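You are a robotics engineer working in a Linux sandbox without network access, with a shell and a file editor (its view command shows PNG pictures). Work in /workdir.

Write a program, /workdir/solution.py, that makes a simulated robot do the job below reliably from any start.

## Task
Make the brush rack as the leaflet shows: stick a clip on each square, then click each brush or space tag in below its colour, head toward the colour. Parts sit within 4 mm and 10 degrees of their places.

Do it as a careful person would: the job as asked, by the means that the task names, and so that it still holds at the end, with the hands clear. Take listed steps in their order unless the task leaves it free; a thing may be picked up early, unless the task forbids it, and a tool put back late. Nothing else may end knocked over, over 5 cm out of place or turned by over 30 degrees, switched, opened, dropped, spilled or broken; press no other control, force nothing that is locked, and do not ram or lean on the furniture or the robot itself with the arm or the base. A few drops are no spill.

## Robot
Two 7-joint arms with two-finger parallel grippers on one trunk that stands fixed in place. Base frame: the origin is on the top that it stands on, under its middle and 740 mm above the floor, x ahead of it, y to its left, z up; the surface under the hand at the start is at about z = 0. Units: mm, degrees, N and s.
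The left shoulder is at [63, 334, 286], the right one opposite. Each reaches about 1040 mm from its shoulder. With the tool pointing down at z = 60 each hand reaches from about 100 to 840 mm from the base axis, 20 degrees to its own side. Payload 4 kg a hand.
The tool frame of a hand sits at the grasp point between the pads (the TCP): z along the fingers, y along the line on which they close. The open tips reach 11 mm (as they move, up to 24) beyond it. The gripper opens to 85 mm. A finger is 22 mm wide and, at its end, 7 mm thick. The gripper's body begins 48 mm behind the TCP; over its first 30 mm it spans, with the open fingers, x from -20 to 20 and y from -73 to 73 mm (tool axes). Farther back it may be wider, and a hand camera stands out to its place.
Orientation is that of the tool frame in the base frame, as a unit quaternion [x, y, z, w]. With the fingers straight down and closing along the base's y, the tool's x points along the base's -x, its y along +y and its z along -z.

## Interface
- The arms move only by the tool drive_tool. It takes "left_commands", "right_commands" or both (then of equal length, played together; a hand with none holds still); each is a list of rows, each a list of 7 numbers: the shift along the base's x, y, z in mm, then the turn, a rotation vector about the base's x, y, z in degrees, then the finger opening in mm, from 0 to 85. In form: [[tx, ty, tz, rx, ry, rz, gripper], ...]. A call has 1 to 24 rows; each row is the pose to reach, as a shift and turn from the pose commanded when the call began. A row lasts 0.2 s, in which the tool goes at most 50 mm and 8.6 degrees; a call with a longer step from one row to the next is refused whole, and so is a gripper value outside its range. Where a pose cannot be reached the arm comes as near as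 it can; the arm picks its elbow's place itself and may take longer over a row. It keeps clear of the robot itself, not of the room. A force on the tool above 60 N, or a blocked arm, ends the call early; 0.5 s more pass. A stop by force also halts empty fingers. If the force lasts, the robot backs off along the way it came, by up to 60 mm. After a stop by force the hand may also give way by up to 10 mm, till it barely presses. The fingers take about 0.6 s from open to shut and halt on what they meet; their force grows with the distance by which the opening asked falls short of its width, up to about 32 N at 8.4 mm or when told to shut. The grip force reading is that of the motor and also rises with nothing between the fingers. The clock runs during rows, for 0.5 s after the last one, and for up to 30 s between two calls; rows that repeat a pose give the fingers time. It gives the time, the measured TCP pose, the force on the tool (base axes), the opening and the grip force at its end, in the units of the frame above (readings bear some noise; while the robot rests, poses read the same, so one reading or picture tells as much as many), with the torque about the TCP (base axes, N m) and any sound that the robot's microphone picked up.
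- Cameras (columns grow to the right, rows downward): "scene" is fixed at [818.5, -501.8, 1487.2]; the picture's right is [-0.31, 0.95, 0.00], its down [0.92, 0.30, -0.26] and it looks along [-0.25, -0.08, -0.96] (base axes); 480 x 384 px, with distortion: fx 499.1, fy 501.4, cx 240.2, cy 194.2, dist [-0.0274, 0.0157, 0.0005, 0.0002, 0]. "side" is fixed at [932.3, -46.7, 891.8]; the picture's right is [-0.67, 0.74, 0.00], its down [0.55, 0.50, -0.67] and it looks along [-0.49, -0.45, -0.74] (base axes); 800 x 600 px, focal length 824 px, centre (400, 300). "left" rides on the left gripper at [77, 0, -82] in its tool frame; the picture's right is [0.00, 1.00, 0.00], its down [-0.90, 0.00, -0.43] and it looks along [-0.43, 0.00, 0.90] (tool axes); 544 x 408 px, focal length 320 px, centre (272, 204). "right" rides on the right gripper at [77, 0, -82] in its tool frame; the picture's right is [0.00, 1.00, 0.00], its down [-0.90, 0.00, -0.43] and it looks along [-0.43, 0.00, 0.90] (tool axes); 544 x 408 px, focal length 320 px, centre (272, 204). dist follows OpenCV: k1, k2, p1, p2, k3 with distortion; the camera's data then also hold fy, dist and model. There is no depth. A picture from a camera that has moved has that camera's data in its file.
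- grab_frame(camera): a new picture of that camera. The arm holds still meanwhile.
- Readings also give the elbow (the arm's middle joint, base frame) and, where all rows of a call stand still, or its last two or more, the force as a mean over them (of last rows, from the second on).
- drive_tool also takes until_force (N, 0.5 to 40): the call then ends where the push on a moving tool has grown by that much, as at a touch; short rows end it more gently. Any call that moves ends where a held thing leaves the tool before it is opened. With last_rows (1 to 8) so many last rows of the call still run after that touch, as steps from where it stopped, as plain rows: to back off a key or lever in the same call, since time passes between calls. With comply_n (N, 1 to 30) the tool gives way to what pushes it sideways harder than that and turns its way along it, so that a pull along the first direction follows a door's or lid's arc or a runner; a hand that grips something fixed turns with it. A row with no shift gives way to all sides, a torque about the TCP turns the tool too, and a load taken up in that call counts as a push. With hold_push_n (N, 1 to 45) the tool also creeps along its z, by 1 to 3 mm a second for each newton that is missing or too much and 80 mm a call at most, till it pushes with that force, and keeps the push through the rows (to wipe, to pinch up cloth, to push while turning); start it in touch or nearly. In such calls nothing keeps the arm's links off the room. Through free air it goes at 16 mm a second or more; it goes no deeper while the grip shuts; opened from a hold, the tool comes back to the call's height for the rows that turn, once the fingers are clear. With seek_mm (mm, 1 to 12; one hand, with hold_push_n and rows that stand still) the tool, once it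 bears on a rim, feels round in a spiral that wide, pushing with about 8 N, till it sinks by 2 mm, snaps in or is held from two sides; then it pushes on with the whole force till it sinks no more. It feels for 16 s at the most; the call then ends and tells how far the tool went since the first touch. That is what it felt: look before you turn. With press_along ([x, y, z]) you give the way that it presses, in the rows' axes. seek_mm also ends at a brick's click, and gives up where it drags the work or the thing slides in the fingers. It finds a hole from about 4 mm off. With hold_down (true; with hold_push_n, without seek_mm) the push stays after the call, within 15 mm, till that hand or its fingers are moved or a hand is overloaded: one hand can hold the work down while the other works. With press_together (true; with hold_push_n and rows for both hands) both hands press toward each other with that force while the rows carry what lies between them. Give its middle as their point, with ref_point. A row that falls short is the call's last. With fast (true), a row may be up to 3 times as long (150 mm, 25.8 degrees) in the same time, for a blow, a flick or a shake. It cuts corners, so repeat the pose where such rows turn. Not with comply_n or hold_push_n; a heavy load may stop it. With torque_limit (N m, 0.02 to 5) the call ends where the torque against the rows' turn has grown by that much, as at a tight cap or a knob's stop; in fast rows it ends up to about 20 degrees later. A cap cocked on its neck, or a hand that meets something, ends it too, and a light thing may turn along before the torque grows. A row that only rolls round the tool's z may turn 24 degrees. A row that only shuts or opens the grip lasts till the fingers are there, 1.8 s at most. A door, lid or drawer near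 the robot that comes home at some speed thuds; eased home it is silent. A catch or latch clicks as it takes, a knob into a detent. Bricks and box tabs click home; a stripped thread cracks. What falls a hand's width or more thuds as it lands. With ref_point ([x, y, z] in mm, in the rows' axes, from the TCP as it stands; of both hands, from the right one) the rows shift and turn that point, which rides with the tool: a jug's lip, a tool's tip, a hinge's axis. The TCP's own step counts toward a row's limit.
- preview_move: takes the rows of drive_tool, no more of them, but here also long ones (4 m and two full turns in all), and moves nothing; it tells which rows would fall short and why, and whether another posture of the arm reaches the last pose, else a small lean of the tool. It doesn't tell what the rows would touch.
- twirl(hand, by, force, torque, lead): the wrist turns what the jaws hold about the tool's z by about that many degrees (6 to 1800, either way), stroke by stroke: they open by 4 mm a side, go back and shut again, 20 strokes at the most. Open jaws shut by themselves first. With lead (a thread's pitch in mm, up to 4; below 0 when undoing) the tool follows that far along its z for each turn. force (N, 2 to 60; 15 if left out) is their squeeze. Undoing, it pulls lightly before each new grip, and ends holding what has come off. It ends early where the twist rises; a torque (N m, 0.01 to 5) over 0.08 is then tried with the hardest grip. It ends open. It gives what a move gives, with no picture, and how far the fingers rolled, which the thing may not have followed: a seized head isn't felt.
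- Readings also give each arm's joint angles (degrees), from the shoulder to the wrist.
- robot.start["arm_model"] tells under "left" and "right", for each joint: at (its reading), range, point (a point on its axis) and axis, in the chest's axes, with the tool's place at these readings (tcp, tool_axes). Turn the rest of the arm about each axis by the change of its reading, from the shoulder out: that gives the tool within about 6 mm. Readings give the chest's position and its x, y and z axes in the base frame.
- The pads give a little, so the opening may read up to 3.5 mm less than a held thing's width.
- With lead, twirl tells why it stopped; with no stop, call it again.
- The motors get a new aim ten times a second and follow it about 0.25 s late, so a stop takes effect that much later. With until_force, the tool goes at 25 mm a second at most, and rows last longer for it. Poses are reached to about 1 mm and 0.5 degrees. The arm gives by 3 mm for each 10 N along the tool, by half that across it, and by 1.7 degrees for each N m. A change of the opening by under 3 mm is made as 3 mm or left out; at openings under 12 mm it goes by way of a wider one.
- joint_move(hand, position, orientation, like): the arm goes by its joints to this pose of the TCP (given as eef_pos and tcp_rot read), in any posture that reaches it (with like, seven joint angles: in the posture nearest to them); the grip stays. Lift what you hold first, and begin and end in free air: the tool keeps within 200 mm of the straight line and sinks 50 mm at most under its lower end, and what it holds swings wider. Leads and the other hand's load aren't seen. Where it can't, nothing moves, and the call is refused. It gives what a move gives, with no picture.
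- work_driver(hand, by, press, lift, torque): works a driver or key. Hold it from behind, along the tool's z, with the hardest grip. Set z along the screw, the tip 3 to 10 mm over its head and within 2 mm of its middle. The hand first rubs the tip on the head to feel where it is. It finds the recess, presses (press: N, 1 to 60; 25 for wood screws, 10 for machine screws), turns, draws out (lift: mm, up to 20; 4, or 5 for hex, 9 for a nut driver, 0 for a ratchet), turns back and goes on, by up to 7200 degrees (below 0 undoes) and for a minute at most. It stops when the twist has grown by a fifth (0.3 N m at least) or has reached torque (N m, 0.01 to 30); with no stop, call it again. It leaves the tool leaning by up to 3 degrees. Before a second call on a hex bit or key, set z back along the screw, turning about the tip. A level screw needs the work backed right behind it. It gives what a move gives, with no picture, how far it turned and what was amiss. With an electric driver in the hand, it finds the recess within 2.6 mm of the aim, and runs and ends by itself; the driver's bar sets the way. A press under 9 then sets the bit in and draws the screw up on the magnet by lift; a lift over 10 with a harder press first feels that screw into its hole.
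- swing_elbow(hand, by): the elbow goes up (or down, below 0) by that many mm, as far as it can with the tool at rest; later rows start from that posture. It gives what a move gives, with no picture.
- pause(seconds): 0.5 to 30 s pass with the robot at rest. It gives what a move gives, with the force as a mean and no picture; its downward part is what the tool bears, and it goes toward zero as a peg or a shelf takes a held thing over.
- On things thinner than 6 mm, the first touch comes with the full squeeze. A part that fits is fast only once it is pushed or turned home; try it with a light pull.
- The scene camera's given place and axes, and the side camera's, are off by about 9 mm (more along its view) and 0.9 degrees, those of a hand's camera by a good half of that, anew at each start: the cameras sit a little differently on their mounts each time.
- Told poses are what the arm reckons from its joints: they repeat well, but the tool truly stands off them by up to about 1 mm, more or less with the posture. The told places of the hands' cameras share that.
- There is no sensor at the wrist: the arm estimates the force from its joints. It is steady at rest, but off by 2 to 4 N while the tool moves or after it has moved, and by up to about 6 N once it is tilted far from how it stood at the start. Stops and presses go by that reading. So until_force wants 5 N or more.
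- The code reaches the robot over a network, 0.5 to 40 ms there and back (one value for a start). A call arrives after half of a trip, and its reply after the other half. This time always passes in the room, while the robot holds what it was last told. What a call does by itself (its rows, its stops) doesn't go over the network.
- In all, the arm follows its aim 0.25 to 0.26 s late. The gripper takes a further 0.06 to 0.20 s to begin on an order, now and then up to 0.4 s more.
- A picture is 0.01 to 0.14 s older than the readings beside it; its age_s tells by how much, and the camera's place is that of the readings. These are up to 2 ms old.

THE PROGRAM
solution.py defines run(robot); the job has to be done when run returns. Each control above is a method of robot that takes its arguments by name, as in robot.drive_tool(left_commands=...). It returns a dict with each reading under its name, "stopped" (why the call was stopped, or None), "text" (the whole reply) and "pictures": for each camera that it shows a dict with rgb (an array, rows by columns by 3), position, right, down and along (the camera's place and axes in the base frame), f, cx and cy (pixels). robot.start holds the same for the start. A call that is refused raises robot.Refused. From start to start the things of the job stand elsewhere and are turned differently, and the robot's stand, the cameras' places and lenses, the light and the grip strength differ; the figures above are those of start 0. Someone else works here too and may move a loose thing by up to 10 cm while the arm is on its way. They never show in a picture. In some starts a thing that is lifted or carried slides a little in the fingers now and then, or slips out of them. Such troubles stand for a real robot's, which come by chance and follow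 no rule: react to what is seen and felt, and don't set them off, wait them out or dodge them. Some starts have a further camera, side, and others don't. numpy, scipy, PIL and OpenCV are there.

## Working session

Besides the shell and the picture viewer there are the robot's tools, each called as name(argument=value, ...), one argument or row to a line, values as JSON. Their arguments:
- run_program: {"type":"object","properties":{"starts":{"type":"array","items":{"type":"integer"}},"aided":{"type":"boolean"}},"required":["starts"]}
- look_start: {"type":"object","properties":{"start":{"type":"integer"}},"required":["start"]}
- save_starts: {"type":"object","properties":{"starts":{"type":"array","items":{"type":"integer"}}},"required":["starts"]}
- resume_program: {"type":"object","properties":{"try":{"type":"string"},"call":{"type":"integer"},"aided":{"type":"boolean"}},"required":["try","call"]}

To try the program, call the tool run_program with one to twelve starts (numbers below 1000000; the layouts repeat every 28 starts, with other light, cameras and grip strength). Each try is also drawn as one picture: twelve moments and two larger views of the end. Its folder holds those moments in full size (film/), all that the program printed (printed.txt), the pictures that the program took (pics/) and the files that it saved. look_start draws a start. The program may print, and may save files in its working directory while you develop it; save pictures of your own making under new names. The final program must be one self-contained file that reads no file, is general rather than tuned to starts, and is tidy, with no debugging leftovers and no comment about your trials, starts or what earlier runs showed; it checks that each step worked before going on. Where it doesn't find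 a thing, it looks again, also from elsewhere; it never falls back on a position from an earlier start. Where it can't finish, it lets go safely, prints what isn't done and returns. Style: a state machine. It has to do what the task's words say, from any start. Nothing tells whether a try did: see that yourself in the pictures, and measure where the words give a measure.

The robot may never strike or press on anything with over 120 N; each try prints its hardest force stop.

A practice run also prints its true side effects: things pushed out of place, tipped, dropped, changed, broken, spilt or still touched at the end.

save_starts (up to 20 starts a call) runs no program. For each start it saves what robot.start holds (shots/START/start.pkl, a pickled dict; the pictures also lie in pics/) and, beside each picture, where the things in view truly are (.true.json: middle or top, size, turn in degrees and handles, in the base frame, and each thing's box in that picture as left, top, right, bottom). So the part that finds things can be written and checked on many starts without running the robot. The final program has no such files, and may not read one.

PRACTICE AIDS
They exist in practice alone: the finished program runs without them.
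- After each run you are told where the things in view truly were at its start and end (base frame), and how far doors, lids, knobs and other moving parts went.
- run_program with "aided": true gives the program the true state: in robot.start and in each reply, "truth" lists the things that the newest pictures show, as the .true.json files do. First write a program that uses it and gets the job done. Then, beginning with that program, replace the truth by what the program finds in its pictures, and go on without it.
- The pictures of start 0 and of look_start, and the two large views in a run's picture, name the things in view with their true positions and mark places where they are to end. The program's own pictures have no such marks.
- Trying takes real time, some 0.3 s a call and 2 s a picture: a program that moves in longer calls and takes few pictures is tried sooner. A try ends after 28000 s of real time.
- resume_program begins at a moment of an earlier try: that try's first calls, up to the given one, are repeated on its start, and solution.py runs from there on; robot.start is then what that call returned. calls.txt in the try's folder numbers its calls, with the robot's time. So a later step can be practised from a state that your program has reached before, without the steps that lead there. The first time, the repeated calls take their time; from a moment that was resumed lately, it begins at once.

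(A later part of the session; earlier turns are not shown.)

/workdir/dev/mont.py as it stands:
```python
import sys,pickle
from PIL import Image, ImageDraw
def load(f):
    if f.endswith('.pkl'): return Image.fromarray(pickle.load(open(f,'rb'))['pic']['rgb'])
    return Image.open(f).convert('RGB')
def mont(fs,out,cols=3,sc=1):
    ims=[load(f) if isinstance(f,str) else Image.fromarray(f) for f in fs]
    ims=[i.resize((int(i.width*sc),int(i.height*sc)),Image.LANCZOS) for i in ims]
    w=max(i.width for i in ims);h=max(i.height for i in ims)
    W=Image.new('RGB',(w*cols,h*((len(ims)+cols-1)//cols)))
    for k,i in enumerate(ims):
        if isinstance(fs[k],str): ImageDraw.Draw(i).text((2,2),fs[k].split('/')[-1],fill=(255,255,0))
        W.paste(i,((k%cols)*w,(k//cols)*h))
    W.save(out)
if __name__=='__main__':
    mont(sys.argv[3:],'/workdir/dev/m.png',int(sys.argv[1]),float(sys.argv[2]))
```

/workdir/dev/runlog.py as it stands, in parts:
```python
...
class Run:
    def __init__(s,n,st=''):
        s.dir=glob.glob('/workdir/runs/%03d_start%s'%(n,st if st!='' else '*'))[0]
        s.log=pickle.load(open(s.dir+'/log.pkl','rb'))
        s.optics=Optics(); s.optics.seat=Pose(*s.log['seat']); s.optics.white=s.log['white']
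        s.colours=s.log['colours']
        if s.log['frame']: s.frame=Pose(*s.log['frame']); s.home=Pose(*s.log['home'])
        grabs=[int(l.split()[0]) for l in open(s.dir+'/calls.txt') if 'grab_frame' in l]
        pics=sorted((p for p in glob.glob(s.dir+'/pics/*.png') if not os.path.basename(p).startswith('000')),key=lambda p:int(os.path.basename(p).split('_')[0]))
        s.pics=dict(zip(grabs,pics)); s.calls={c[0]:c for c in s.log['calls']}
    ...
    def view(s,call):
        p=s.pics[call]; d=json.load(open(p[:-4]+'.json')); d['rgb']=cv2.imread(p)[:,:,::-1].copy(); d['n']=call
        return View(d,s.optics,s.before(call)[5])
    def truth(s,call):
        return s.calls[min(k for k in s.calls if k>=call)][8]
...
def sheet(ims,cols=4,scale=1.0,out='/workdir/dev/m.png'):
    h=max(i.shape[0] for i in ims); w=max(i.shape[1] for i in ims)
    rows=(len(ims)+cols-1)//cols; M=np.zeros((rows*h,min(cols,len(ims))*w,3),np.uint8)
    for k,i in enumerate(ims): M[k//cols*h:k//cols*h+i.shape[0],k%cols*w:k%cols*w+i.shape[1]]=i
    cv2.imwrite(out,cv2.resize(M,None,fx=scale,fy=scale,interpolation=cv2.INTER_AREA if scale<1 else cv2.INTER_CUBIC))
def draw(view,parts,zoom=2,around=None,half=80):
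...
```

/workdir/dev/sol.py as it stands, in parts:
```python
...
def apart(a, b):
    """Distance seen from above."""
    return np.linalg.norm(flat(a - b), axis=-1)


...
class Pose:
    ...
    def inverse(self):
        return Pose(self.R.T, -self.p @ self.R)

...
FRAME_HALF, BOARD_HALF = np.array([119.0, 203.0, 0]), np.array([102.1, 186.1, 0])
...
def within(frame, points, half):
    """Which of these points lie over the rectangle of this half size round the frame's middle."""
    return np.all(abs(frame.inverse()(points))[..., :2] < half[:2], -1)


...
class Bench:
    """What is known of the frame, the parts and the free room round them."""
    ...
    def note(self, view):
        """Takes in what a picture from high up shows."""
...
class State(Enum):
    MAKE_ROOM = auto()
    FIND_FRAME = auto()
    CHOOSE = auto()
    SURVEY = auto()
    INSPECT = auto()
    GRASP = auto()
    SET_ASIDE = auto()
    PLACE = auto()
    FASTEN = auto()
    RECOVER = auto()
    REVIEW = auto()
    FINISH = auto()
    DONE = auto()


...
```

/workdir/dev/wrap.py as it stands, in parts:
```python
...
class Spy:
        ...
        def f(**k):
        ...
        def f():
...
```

```bash
cd /workdir/dev; cat > t12.py <<'EOF'
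from runlog import *
ims=[]
for d in sorted(glob.glob('/workdir/runs/038_*')):
    R=Run(38,d.split('start')[-1]); txt=open(d+'/printed.txt').read()
    for m in re.finditer(r'clip of square \d: INJECTED.*\n#(\d+)',txt):
        k=min(k for k in R.pics if k>int(m[1])); v=R.view(k); b=Bench(R.home,R.colours,Pose(*R.log['leaflet'])); b.note(v)
        T=[t for t in R.truth(k) if 'clip' in t['name'] and within(R.home,np.array(t['centre']),FRAME_HALF)]
        out=[]
        for t in T:
            l=[l for l in b.leads if l.colour is None and apart(l.middle,np.array(t['centre']))<12]
            out.append('%s/%d:%s'%(R.home.inverse()(t['centre'])[:2].round(),t['tilt'],'%.2f(%.0f)'%(l[0].score,apart(l[0].middle,np.array(t['centre']))) if l else '--'))
        print(d[-2:],k,' '.join(out),'false',[round(float(l.score),2) for l in b.leads if l.colour is None and within(R.home,l.middle,FRAME_HALF) and all(apart(l.middle,np.array(t['centre']))>12 for t in T)])
    ims.append(draw(v,[],2,R.home((0,0,0)),110))
sheet(ims,3)
EOF
python t12.py
```

```text
10 68 [-21.  -9.]/0:0.36(1) false []
10 362 [-29.  25.]/0:0.36(1) [-21.  -9.]/0:0.40(1) false []
10 662 [-29.  25.]/0:0.38(2) [-21.  -9.]/0:0.37(4) [15. 71.]/0:0.37(1) false []
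10 736 [-29.  25.]/0:0.40(6) [-21.  -9.]/0:0.37(8) [-22.  67.]/0:-- [15. 71.]/0:0.36(5) [ 84. 165.]/109:-- false [0.14, 0.2]
11 46 [ -30. -120.]/0:0.47(1) false []
11 476 [-3. -8.]/0:0.45(1) [  3. -72.]/0:0.48(2) [-51. -15.]/0:0.45(1) [ -30. -120.]/0:0.50(3) [-22. -66.]/7:0.47(2) false [0.29]
11 565 [ 1. -8.]/0:0.49(2) [-36.  12.]/0:0.45(0) [  3. -72.]/0:0.49(3) [-52. -15.]/0:0.48(1) [-22. -22.]/0:0.53(1) [ -30. -120.]/0:0.52(4) [-22. -66.]/7:0.53(3) false []
12 47 [-17. -72.]/0:0.43(1) false []
12 105 [-17. -72.]/0:0.39(5) [-22. -22.]/0:0.43(3) [-23. 132.]/0:0.34(2) false []
12 181 [-33.  63.]/0:0.42(1) [-22.  22.]/0:0.45(1) [-17. -72.]/0:0.36(5) [-22. -22.]/0:0.45(3) [-23. 132.]/0:0.36(2) false []
12 468 [-34.  63.]/0:-- [-22.  22.]/0:-- [-17. -73.]/0:-- [-23. -22.]/0:-- [-24. 132.]/0:-- false []
13 46 [27.  2.]/0:0.37(0) false []
13 140 [12. 91.]/0:0.35(1) [ -22. -113.]/0:0.51(5) [27.  1.]/0:0.45(2) false []
13 214 [12. 91.]/0:0.38(2) [ -22. -113.]/0:0.47(3) [-21. -68.]/0:0.52(3) [-15.  29.]/0:0.39(1) [27.  1.]/0:0.43(1) false []
13 270 [12. 91.]/0:0.34(3) [ -22. -113.]/0:0.45(6) [-21. -68.]/0:0.46(5) [-22. -22.]/0:0.49(4) [-15.  29.]/0:0.39(3) [78. 76.]/0:0.41(0) [28.  1.]/0:0.46(3) false []
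15 48 [   1. -173.]/122:-- false []
15 139 [ -22. -111.]/0:0.49(2) [   1. -173.]/122:-- [  19. -163.]/0:0.48(1) false []
15 195 [ -22. -111.]/0:0.48(4) [-21. -68.]/0:0.41(3) [   1. -173.]/122:-- [20. 20.]/0:0.35(1) [  19. -163.]/0:0.46(5) false []
15 419 [ -22. -111.]/0:0.48(3) [-21. -68.]/0:0.44(2) [  -5. -172.]/119:-- [-4. 17.]/0:0.41(1) [-22. -21.]/0:0.43(1) false []
16 45 [ 9. 79.]/0:0.35(1) false []
16 117 [-22. -22.]/0:0.42(1) [ 9. 79.]/0:0.39(2) [-14.  34.]/0:0.35(1) false []
16 436 [-22. -22.]/0:0.46(4) [ 33. 139.]/0:0.28(1) [ 9. 79.]/0:0.35(2) [-14.  34.]/0:0.37(3) false []
16 494 [-22. -22.]/0:0.48(3) [ 33. 139.]/0:0.31(1) [-23.  67.]/0:0.44(0) [ 9. 79.]/0:0.31(0) [-21. 110.]/0:0.30(1) [-14.  34.]/0:0.38(1) false []
```

View /workdir/dev/m.png

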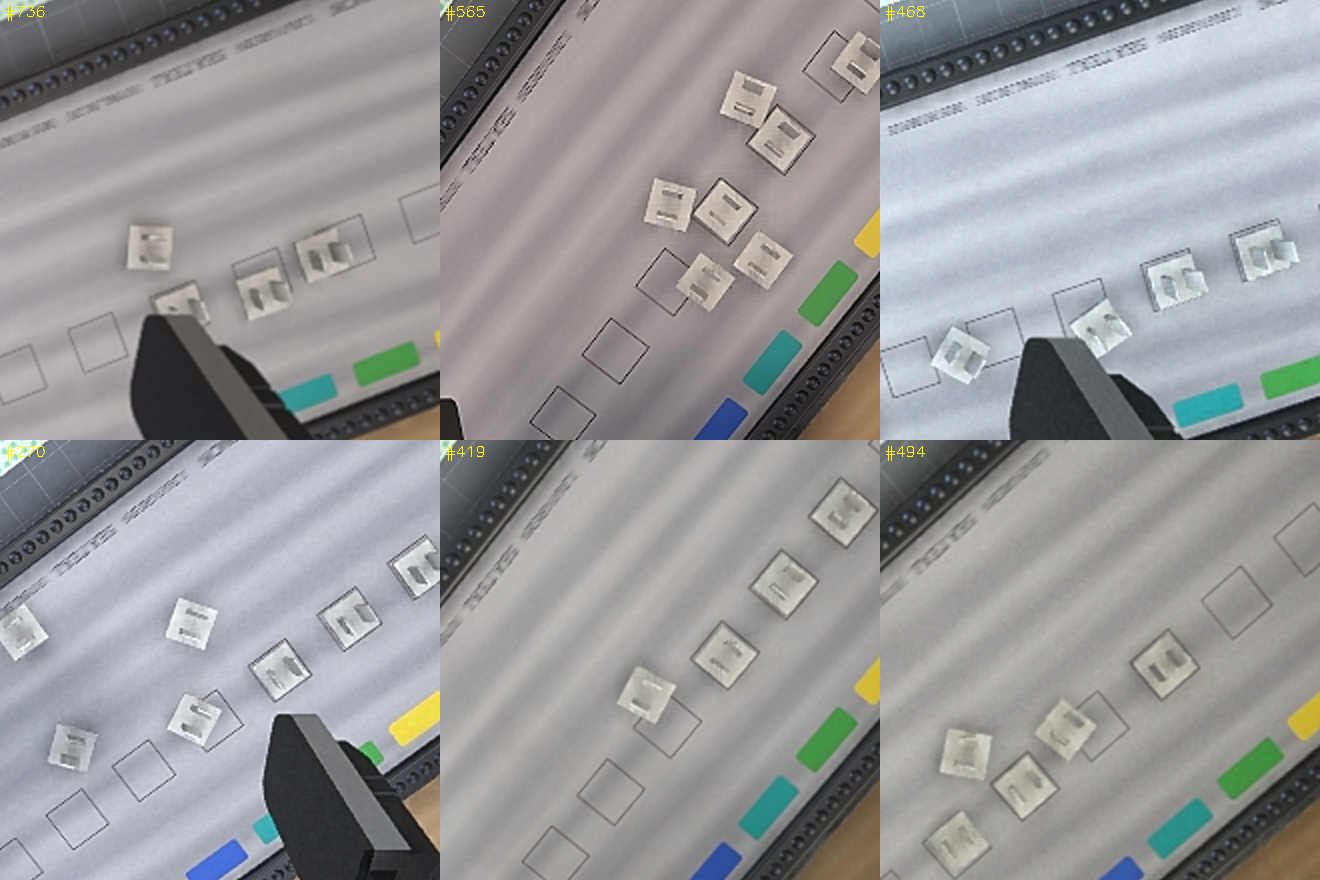

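```bash
cd /workdir/dev; cat > chain.py <<'EOF'
"""compact story of a run: python chain.py RUN START [key]"""
import sys,re,glob
for d in sorted(glob.glob('/workdir/runs/%03d_start%s'%(int(sys.argv[1]),sys.argv[2]))):
    print('==',d[-11:]); key=None; out=''; rows=[]
    for l in open(d+'/printed.txt'):
        m=re.match(r'#(\d+) t\d+ (\w+) \((\d), (\w+)',l)
        if m:
            if m[2]=='INSPECT': rows.append((key,out)); key=('c' if m[4]=='None' else 'b')+m[3]; out='#%s %s'%(m[1],key)
            elif m[2] in('SET_ASIDE','SURVEY','PLACE','FASTEN'): out+=' '+m[2][:3]
        m=re.match(r' +lead .*tilt (\d+) z \S+ s (\S+) -> (None|\w[\w ]* at \[ *([-\d.]+) +([-\d.]+) *\] head (\S+) tilt (\d+) z (\S+) s (\S+))(?: \| true (\w+) .* tilt (\d+))?',l)
        if m: out+=' L(t%s %s)'%(m[1],m[2])+(' None' if m[3]=='None' else ' (%.0f,%.0f) t%s/%s z%s s%s'%(float(m[4]),float(m[5]),m[7],m[11],m[8],m[9]))
        m=re.match(r' +hold (\d) (\w+).* lean (\d+) askew \[ *([-\d.]+) +([-\d.]+) *\] w (\S+)',l)
        if m: out+=' h%s%s'%(m[1],' D' if m[2]=='direct' else ' l%s a%.0f,%.0f'%(m[3],float(m[4]),float(m[5])))+' w'+m[6]
        m=re.match(r'[a-z_]+, [^:]*: (.*)',l)
        if m: out+=' !'+re.sub(r'the |part |fingers | at \[.*','',m[1])[:16]
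    for k,o in rows+[(key,out)]:
        if k and (len(sys.argv)<4 or re.match(sys.argv[3],k)): print(re.sub(r'( SET !arm didn.t get w){2,}',' SET!xN',o))
EOF
python chain.py 38 '1[256]' b | cut -c1-130; grep -A1 REFUSED ../runs/038_start15/printed.txt | grep -o "'like': [^]]*" | python -c "
import sys
for l in sys.stdin: print([round(float(x)) for x in l.split('[')[1].split(',')],end=' ')"; python - <<'EOF'
from runlog import *
R=Run(38,15)
for k,c in R.calls.items():
    if 630<=k<=648: print(k,c[3],c[7])
EOF
```

```text
== 038_start12
#535 b3 L(t0 0.87) (337,-410) t0/0 z8.0 s0.88 h0 l5 a0,0 w19.2 SET !slipped out of f
#550 b3 L(t0 0.89) (356,-418) t8/8 z17.6 s0.87 h0 l0 a-0,-2 w19.2 SET
#565 b3 L(t0 1.00) (402,-371) t0/0 z8.0 s0.79 h0 D w19.2 PLA !INJECTED drop le
#585 b3 L(t4 0.85) (357,-489) t0/0 z17.0 s0.83 h1 l0 a-0,-0 w36.0 !met something on
#597 b3 L(t5 0.87) (357,-489) t0/0 z17.0 s0.87 h1 l25 a-0,-0 w22.8 SET
#613 b3 L(t0 1.00) (452,-400) t0/0 z8.0 s0.80 h0 D w19.2 PLA !INJECTED drop le
#633 b3 L(t3 0.85) (338,-628) t0/2 z17.0 s0.83 h0 D w19.2 PLA FAS
#675 b6 L(t0 0.89) (292,-338) t0/0 z8.0 s0.84 h0 l5 a0,-0 w19.2 SET !slipped out of f
#691 b6 L(t1 0.88) (394,-353) t0/0 z8.0 s0.89 h0 D w19.2 PLA !INJECTED drop le
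#709 b6 L(t0 0.86) (370,-379) t0/0 z8.0 s0.81 h0 D w18.9 PLA !INJECTED drop le
#728 b6 L(t12 0.82) (338,-545) t19/18 z18.8 s0.84 h0 l0 a0,-19 w18.4 SET
#742 b6 L(t0 1.00) (392,-388) t0/0 z8.0 s0.88 h0 D w0.0 !slipped out of f
#757 b6 L(t0 0.89) (412,-383) t0/0 z8.0 s0.79 h0 D w19.2 PLA !has turned in fi SET
#773 b6 L(t0 1.00) (393,-390) t0/0 z8.0 s0.84 h0 D w19.2 PLA !has turned in fi SET
#790 b6 L(t0 1.00) (393,-391) t0/0 z8.0 s0.89 h0 D w19.2 PLA !has turned in fi SET
#808 b6 L(t0 1.00) (392,-390) t0/0 z8.0 s0.80 h0 D w19.2 PLA FAS !doesn't lie in i
#831 b6 L(t0 1.00) (327,-543) t67/62 z24.1 s0.83 h4 l35 a0,0 w34.9 SET
#846 b6 L(t7 1.00) (392,-391) t0/0 z8.0 s0.90 h0 D w19.2 PLA !has turned in fi SET
#864 b6 L(t0 1.00) (392,-390) t0/0 z8.0 s0.80 h0 D w19.2 PLA FAS !didn't click in
#911 b6 L(t3 0.86) (328,-530) t0/0 z17.0 s0.85 h0 D w19.2 PLA FAS !doesn't lie in i
#933 b6 L(t0 1.00) (328,-529) t92/90 z27.1 s0.84 h2 l15 a0,2 w10.0 SET
#950 b6 L(t35 1.00) (398,-331) t92/90 z19.5 s0.82 h2 l0 a-0,2 w10.4 SET
#969 b6 L(t35 1.00) (427,-330) t93/90 z19.4 s0.85 h2 l5 a0,-2 w10.4 SET
#989 b4 L(t0 0.93) (345,-1027) t10/0 z8.4 s0.79 h0 l20 a24,20 w22.4 SET
#1008 b4 L(t0 1.00) (306,-925) t0/0 z8.0 s0.75 h0 D w21.9 PLA !INJECTED drop le
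#1029 b4 L(t177 0.85) (254,-791) t173/178 z30.3 s0.58 h0 l0 a0,-6 w21.9 SET
#1045 b4 L(t125 1.00) (271,-926) t158/180 z19.8 s0.69 h0 l0 a-0,-22 w21.9 SET!xN SET
#1084 b4 L(t125 1.00) (338,-920) t154/180 z19.7 s0.85 h1 l5 a-0,-21 w17.2 SET
#1103 b4 L(t125 1.00) (296,-938) t173/180 z20.0 s0.62 h0 l16 a-1,2 w22.4 SET
#1121 b4 L(t135 1.00) (326,-919) t132/180 z18.3 s0.67 h2 l10 a0,32 w0.0 !didn't close on 
#1138 b4 L(t177 0.94) (318,-926) t139/180 z18.6 s0.71 h2 l15 a-0,34 w0.0 !didn't close on 
#1151 b4 L(t175 0.94) (305,-930) t121/180 z15.3 s0.59 h2 l20 a-10,29 w22.4 !didn't close on 
#1166 b4 L(t178 0.95) (304,-931) t127/180 z17.0 s0.65 h2 l5 a12,32 w30.8 !met something on
#1178 b4 L(t178 0.95) (303,-931) t146/180 z19.5 s0.71 h1 l7 a-15,-28 w17.2 SET!xN SET
#1199 b4 L(t125 1.00) (238,-938) t117/180 z11.0 s0.69 h2 l5 a-27,22 w0.0 !didn't close on 
#1215 b4 L(t177 0.93) (240,-943) t127/180 z15.5 s0.67 !can't get at par
#1221 b4 L(t177 0.65) (238,-944) t151/180 z19.6 s0.78 h1 l15 a20,-25 w16.8 SET
#1237 b4 L(t125 1.00) (270,-934) t119/180 z11.8 s0.67 h2 l0 a13,29 w30.8 !isn't where it w
#1249 b4 L(t177 0.93) (270,-935) t113/180 z12.3 s0.68 h2 l0 a0,23 w23.6 !met something on
== 038_start15
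#453 b2 L(t2 0.87) (365,-952) t0/0 z8.0 s0.90 h0 D w19.2 PLA !INJECTED drop le
#472 b2 L(t178 0.89) (362,-880) t175/179 z31.6 s0.89 h0 l0 a-0,5 w32.0 !isn't where it w
#482 b2 L(t178 0.91) (372,-969) t173/173 z27.2 s0.89 h0 l10 a0,1 w19.2 SET
#498 b2 L(t125 1.00) (291,-966) t0/0 z8.0 s0.89
#504 b2 L(t0 0.89) (291,-966) t0/0 z8.0 s0.87 h0 D w19.2 PLA !INJECTED drop le
#521 b2 L(t0 0.89) (326,-746) t0/0 z17.0 s0.79 h0 D w19.2 PLA FAS
#562 b3 L(t0 0.91) (301,-399) t0/0 z8.0 s0.89 h0 D w19.2 PLA !INJECTED drop le
#583 b3 L(t92 0.81) (336,-556) t94/90 z28.2 s0.81 h2 l16 a-0,-1 w10.0 SET
#600 b3 L(t35 1.00) (307,-936) t96/90 z19.4 s0.82 h2 l5 a-0,1 w10.4 SET
#619 b3 L(t35 1.00) (308,-937) t96/90 z19.2 s0.84 h2 l5 a0,1 w10.4 SET!xN SET
#648 b3 L(t35 1.00) (389,-330) t94/90 z19.7 s0.87 h3 l11 a-0,-0 w24.0 SET
#668 b3 L(t35 1.00) (383,-400) t56/54 z14.2 s0.83 h4 l30 a0,1 w34.8 SET
#685 b3 L(t1 1.00) (383,-398) t0/0 z8.0 s0.89 h0 D w19.2 PLA !INJECTED drop le
#703 b3 L(t3 0.84) (365,-515) t2/1 z18.1 s0.87 h0 l0 a-0,1 w19.2 SET
#719 b3 L(t0 1.00) (352,-908) t0/0 z8.0 s0.85 h0 D w19.2 PLA FAS
#760 b1 L(t0 0.85) (504,-361) t0/0 z8.0 s0.84 h0 D w22.0 PLA !INJECTED drop le
#780 b1 L(t8 0.74) (332,-723) t20/19 z26.4 s0.90 h0 l15 a0,-4 w22.4 SET
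#795 b1 L(t0 1.00) (343,-908) t0/0 z8.0 s0.88 h0 D w22.0 PLA !INJECTED drop le
#813 b1 L(t91 0.87) (337,-774) t89/90 z27.8 s0.92 h2 l15 a-0,-1 w10.8 SET
#829 b1 L(t35 1.00) (442,-385) t90/90 z19.7 s0.90 h2 l0 a-0,0 w10.8 SET
#849 b1 L(t35 1.00) (442,-368) t93/90 z19.4 s0.86 h2 l0 a0,3 w10.8 SET
#868 b1 L(t35 1.00) (440,-350) t91/90 z20.5 s0.90 h2 l21 a-2,6 w10.8 SET
#887 b1 L(t35 1.00) (442,-335) t90/90 z20.1 s0.90 h2 l35 a0,0 w10.8 SET
#907 b1 L(t35 1.00) (446,-308) t175/180 z20.4 s0.92 h0 l0 a-0,4 w22.0 SET
#926 b1 L(t125 1.00) (441,-323) t175/180 z20.1 s0.94 h0 l5 a-0,-0 w22.4 SET
#945 b1 L(t125 1.00) (441,-322) t167/180 z20.0 s0.94 h1 l10 a0,3 w17.2 SET
#965 b1 L(t125 1.00) (410,-329) t177/180 z20.1 s0.87 h0 l20 a1,2 w22.0 SET
#984 b1 L(t135 1.00) (434,-334) t173/180 z20.2 s0.95 h1 l10 a-0,-3 w17.2 SET
#1004 b1 L(t125 1.00) (393,-384) t172/180 z20.2 s0.95 h0 l0 a-0,8 w22.0 SET
#1023 b1 L(t125 1.00) (412,-341) t174/180 z20.3 s0.88 h0 l5 a-0,1 w22.4 SET
#1042 b1 L(t125 1.00) (432,-333) t175/180 z20.4 s0.94 h0 l45 a3,3 w22.0 SET
#1060 b4 L(t0 0.84) (516,-900) t0/0 z8.0 s0.81 h0 D w22.0 PLA !INJECTED drop le
#1081 b4 L(t0 0.74) (369,-690) t22/23 z20.6 s0.85 h0 l21 a-29,-2 w0.0 !didn't close on 
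#1095 b4 L(t0 0.82) (371,-690) t0/0 z17.0 s0.56 h0 l10 a-0,-0 w0.0 !didn't close on 
#1109 b4 L(t0 0.81) (371,-695) t0/0 z17.0 s0.58 h0 l10 a-0,0 w0.0 !didn't close on 
#1123 b4 L(t0 0.83) (370,-691) t0/0 z17.0 s0.71 h0 l31 a18,1 w0.0 !didn't close on 
#1138 b4 L(t0 0.83) (365,-682) t0/0 z17.0 s0.62 h0 l5 a0,-0 w0.0 !didn't close on 
#1151 b4 L(t0 0.81) (366,-683) t0/0 z17.0 s0.62 h0 l5 a0,0 w0.0 !didn't close on 
#1164 b4 L(t0 0.81) (366,-683) t0/0 z17.0 s0.74 h0 l16 a-16,1 w0.0 !didn't close on 
#1178 b4 L(t0 0.79) (365,-678) t0/0 z17.0 s0.63 h0 l5 a0,-0 w0.0 !didn't close on 
#1191 b4 L(t0 0.82) (365,-678) t0/0 z17.0 s0.62 h0 l5 a0,0 w0.0 !didn't close on 
#1204 b4 L(t0 0.82) (365,-678) t0/0 z17.0 s0.75 h0 l25 a-0,0 w0.0 !didn't close on 
#1219 b4 L(t0 0.81) (365,-678) t0/0 z17.0 s0.64 h0 l15 a0,0 w0.0 !didn't close on 
#1232 b4 L(t0 0.83) (365,-678) t0/0 z17.0 s0.62 h1 l0 a0,-0 w0.0 !didn't close on 
#1245 b4 L(t0 0.81) (365,-678) t0/0 z17.0 s0.74 h0 l15 a-0,-0 w0.0 !didn't close on 
#1259 b4 L(t0 0.80) (365,-678) t0/0 z17.0 s0.63 h0 l5 a0,-0 w0.0 !didn't close on 
#1272 b4 L(t0 0.82) (365,-678) t0/0 z17.0 s0.62 h0 l5 a-0,0 w0.0 !didn't close on 
== 038_start16
#795 b3 L(t0 0.87) (308,-411) t0/0 z8.0 s0.85 h0 D w19.0 PLA !INJECTED drop le
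#813 b3 L(t94 0.81) (333,-573) t95/90 z28.3 s0.81 h2 l16 a-0,-0 w24.1 !met something on
#826 b3 L(t91 0.79) (333,-573) t94/90 z28.5 s0.80 h2 l16 a0,-1 w24.1 !met something on
#838 b3 L(t91 0.79) (333,-573) t95/90 z28.5 s0.80 h2 l5 a0,0 w10.5 SET
#854 b3 L(t35 1.00) (401,-344) t66/63 z15.1 s0.86 h4 l40 a1,1 w34.7 SET
#876 b3 L(t1 1.00) (489,-543) t0/0 z8.0 s0.76 h0 D w19.0 PLA !INJECTED drop le
#895 b3 L(t3 0.77) (318,-694) t0/0 z17.0 s0.79 h0 D w19.0 PLA FAS
#936 b5 L(t16 0.68) (345,-1079) t35/34 z6.9 s0.85 h0 l45 a-24,24 w10.5 !didn't close on 
#954 b5 L(t91 0.76) (344,-1081) t96/90 z15.6 s0.81 h2 l15 a-2,6 w10.5 SET
#972 b5 L(t35 1.00) (468,-493) t91/90 z19.0 s0.81 h3 l5 a0,1 w23.5 SET
#990 b5 L(t35 1.00) (414,-339) t94/90 z19.7 s0.86 h3 l7 a0,-1 w24.1 SET
#1010 b5 L(t35 1.00) (414,-340) t94/90 z19.9 s0.87 h4 l40 a1,1 w34.7 SET
#1032 b5 L(t0 1.00) (379,-413) t0/0 z8.0 s0.82 h0 D w19.0 PLA !INJECTED drop le
#1051 b5 L(t177 0.93) (383,-578) t172/173 z35.4 s0.88 h0 l0 a-0,-1 w19.0 SET
#1068 b5 L(t125 1.00) (402,-333) t137/133 z26.4 s0.91 h2 l15 a0,32 w10.5 SET
#1089 b5 L(t35 1.00) (397,-329) t93/90 z20.1 s0.81 h4 l45 a2,-2 w34.3 SET
#1109 b5 L(t3 1.00) (483,-453) t0/0 z8.0 s0.82 h0 D w19.0 PLA !INJECTED drop le
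#1127 b5 L(t88 0.70) (318,-573) t88/90 z26.8 s0.77 h2 l0 a0,-2 w10.5 SET
#1144 b5 L(t35 1.00) (398,-323) t93/90 z19.4 s0.79 h3 l11 a-0,-2 w24.1 SET
#1163 b5 L(t35 1.00) (392,-352) t94/90 z19.6 s0.87 h2 l16 a-0,-1 w9.9 SET
#1182 b5 L(t35 1.00) (477,-490) t0/0 z8.0 s0.83 h1 l0 a0,0 w22.8 SET
#1199 b5 L(t0 1.00) (390,-372) t0/0 z8.0 s0.85 h0 D w19.0 PLA !met something ov SET
#1219 b5 L(t0 1.00) (391,-372) t0/0 z8.0 s0.83 h0 D w19.0 PLA !met something ov SET
[-54, 69, 0, 27, 27, 92, 1] [-56, 61, 0, 47, 28, 82, -2] [-54, 69, 0, 24, 27, 96, 3] [-56, 59, 0, 45, 28, 85, 0] [-54, 69, 0, 18, 28, 101, 6] [-56, 58, 0, 42, 28, 89, 2] [-55, 62, 0, 27, 28, 98, 6] [-55, 63, 0, 20, 28, 104, 9] [-56, 57, 0, 27, 28, 102, 9] [-43, 65, 0, 65, 62, 68, 144] 630 [327.4, -958.6, 35.0] [-68.7, 69.0, 1.7, 38.2, -6.4, 74.8, -153.8]
631 [328.0, -958.4, 88.3] [-69.0, 66.0, 0.2, 34.9, -4.9, 81.0, -154.9]
642 [348.3, -658.3, 151.0] [-58.3, 45.6, 1.3, 75.7, -15.1, 86.6, -36.7]
643 [358.0, -508.4, 149.5] [-49.4, 43.2, 0.0, 91.0, -20.6, 85.4, 17.7]
644 [368.0, -359.7, 83.8] [-36.4, 52.3, -1.5, 101.8, -29.8, 76.3, 71.9]
645 [368.8, -359.2, 39.2] [-36.5, 58.0, -1.8, 100.8, -30.2, 72.0, 74.0]
646 [368.8, -359.2, 39.1] [-36.5, 58.0, -1.8, 100.8, -30.2, 72.0, 74.0]
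647 [375.5, -382.7, 44.6] [-37.8, 58.3, -1.1, 96.9, -28.7, 75.8, 73.3]
648 [375.7, -382.6, 88.1] [-37.9, 52.9, -1.3, 97.7, -28.2, 79.6, 71.0]
```

```bash
cd /workdir/dev; cat > t13.py <<'EOF'
from runlog import *
R=Run(38,15)
def story(R,a,b,name):
    for k,c in R.calls.items():
        if a<=k<=b and c[8]:
            tool=Pose(Rotation.from_quat(c[9]).as_matrix(),np.array(c[3]))
            t=min([t for t in c[8] if name in t['name'] and 'frame' not in t['name'] and ('clip' in name or 'clip' not in t['name'])],key=lambda t:np.linalg.norm(t['centre']-tool(Z*20)))
            print(k,'tip',tool(Z*24).round(),'fwd',tool.R@Z,'w',c[5],'F',c[4],t['centre'],t['tilt'],(c[6] or '')[:20])
story(R,840,850,'tag'); story(R,612,620,'brush')
D=[]
for d in glob.glob('/workdir/runs/03[678]_*'):
    R=Run(int(d.split('/')[-1][:3]),d.split('start')[-1]); C=list(R.calls.values())
    for a,b in zip(C,C[1:]):
        if b[2]==0: D.append((abs(b[7][6]-a[7][6]),np.degrees((Rotation.from_quat(a[9]).inv()*Rotation.from_quat(b[9])).magnitude()),np.linalg.norm(np.subtract(a[3],b[3])),a[7][6]))
print(np.array(sorted(D)[-12:]).round())
EOF
python t13.py; grep -B3 "has turned" ../runs/038_start12/printed.txt | grep -v hold | cut -c1-100; python - <<'EOF'
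from runlog import *
ims=[]
R=Run(38,12)
for a in (762,779): ims.append(draw(R.view([k for k in R.pics if k>a][1]),[],1))
ims+= [draw(R.view(k),[],1) for k in R.pics if 1138<k<1144]
R=Run(38,15); ims+= [draw(R.view(k),[],1) for k in R.pics if 1151<k<1161][1:]
sheet(ims,3,0.85)
EOF
```

```text
841 tip [ 461. -381.   16.] fwd [ 0.  0. -1.] w 22.4 F [1.0, -2.6, 0.0] [442.0, -386.0, 19.0] 90 
842 tip [ 461. -381.   16.] fwd [-0.  0. -1.] w 10.8 F [1.2, -2.5, 0.0] [442.0, -386.0, 19.0] 90 
843 tip [ 462. -380.   68.] fwd [ 0.  0. -1.] w 10.8 F [0.1, -0.8, -1.0] [442.0, -386.0, 72.0] 90 
844 tip [ 458. -373.   94.] fwd [-0.32  0.32 -0.89] w 10.8 F [-0.4, 0.2, -2.4] [440.0, -381.0, 101.0] 66 
845 tip [ 459. -364.   70.] fwd [-0.4   0.72 -0.57] w 10.8 F [-2.6, 0.7, -1.2] [443.0, -376.0, 72.0] 35 
846 tip [ 460. -364.   26.] fwd [-0.4   0.72 -0.57] w 10.8 F [-1.8, 2.1, -0.1] [444.0, -377.0, 27.0] 35 
847 tip [ 460. -364.   26.] fwd [-0.4   0.72 -0.57] w 20.8 F [-1.7, 2.1, 0.4] [442.0, -369.0, 19.0] 90 
848 tip [ 472. -386.   32.] fwd [-0.4   0.72 -0.57] w 20.8 F [-1.3, 0.5, -2.2] [442.0, -369.0, 19.0] 90 
849 tip [ 472. -385.   75.] fwd [-0.4   0.71 -0.57] w 20.8 F [-0.5, 1.5, -4.0] [442.0, -369.0, 19.0] 90 
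850 tip [ 471. -385.   93.] fwd [-0.4   0.71 -0.57] w 20.8 F [1.1, 0.8, -3.0] [442.0, -369.0, 19.0] 90 
612 tip [ 329. -955.   64.] fwd [ 0.06  0.06 -1.  ] w 10.4 F [-1.6, 1.2, -2.7] [303.0, -940.0, 71.0] 91 
613 tip [ 327. -953.   88.] fwd [-0.21 -0.01 -0.98] w 10.4 F [0.4, 1.2, -1.3] [304.0, -936.0, 100.0] 77 
614 tip [ 325. -951.   88.] fwd [-0.45 -0.16 -0.88] w 10.4 F [0.8, -1.2, 0.9] [307.0, -931.0, 103.0] 60 
615 tip [ 330. -953.   70.] fwd [-0.55 -0.61 -0.57] w 10.4 F [-0.1, -3.0, 0.2] [310.0, -931.0, 80.0] 31 
616 tip [ 330. -953.   26.] fwd [-0.55 -0.61 -0.57] w 10.4 F [-1.3, -2.5, 2.1] [311.0, -931.0, 35.0] 31 
617 tip [ 330. -953.   25.] fwd [-0.55 -0.6  -0.57] w 20.8 F [-1.2, -2.4, 2.3] [304.0, -941.0, 18.0] 90 
618 tip [ 348. -934.   31.] fwd [-0.55 -0.61 -0.57] w 20.8 F [-0.8, -1.5, 1.4] [304.0, -941.0, 18.0] 90 
619 tip [ 347. -935.   74.] fwd [-0.55 -0.6  -0.57] w 20.8 F [0.1, -0.9, 0.0] [304.0, -941.0, 18.0] 90 
620 tip [ 347. -935.   94.] fwd [-0.55 -0.6  -0.57] w 20.8 F [0.1, -1.1, 1.3] [304.0, -941.0, 18.0] 90 
[[ 248.  100.   90. -115.]
 [ 248.   99.   90. -116.]
 [ 248.  100.   89. -116.]
 [ 249.   99.   90. -115.]
 [ 249.  100.   89. -114.]
 [ 249.   99.   90. -116.]
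 [ 249.  100.   90. -114.]
 [ 250.  100.   90. -115.]
 [ 250.  100.   90. -115.]
 [ 250.   97.   97. -116.]
 [ 250.   99.   90. -116.]
 [ 299.   31.  180.  156.]]
#761 t1434 GRASP (6, 6)
#767 t1445 PLACE (6, 6)
place, the brush or tag of square 7: the part has turned in the fingers
--
#778 t1466 GRASP (6, 6)
#784 t1477 PLACE (6, 6)
place, the brush or tag of square 7: the part has turned in the fingers
--
#796 t1501 GRASP (6, 6)
#802 t1513 PLACE (6, 6)
place, the brush or tag of square 7: the part has turned in the fingers
--
#852 t1620 GRASP (6, 6)
#858 t1633 PLACE (6, 6)
place, the brush or tag of square 7: the part has turned in the fingers
```

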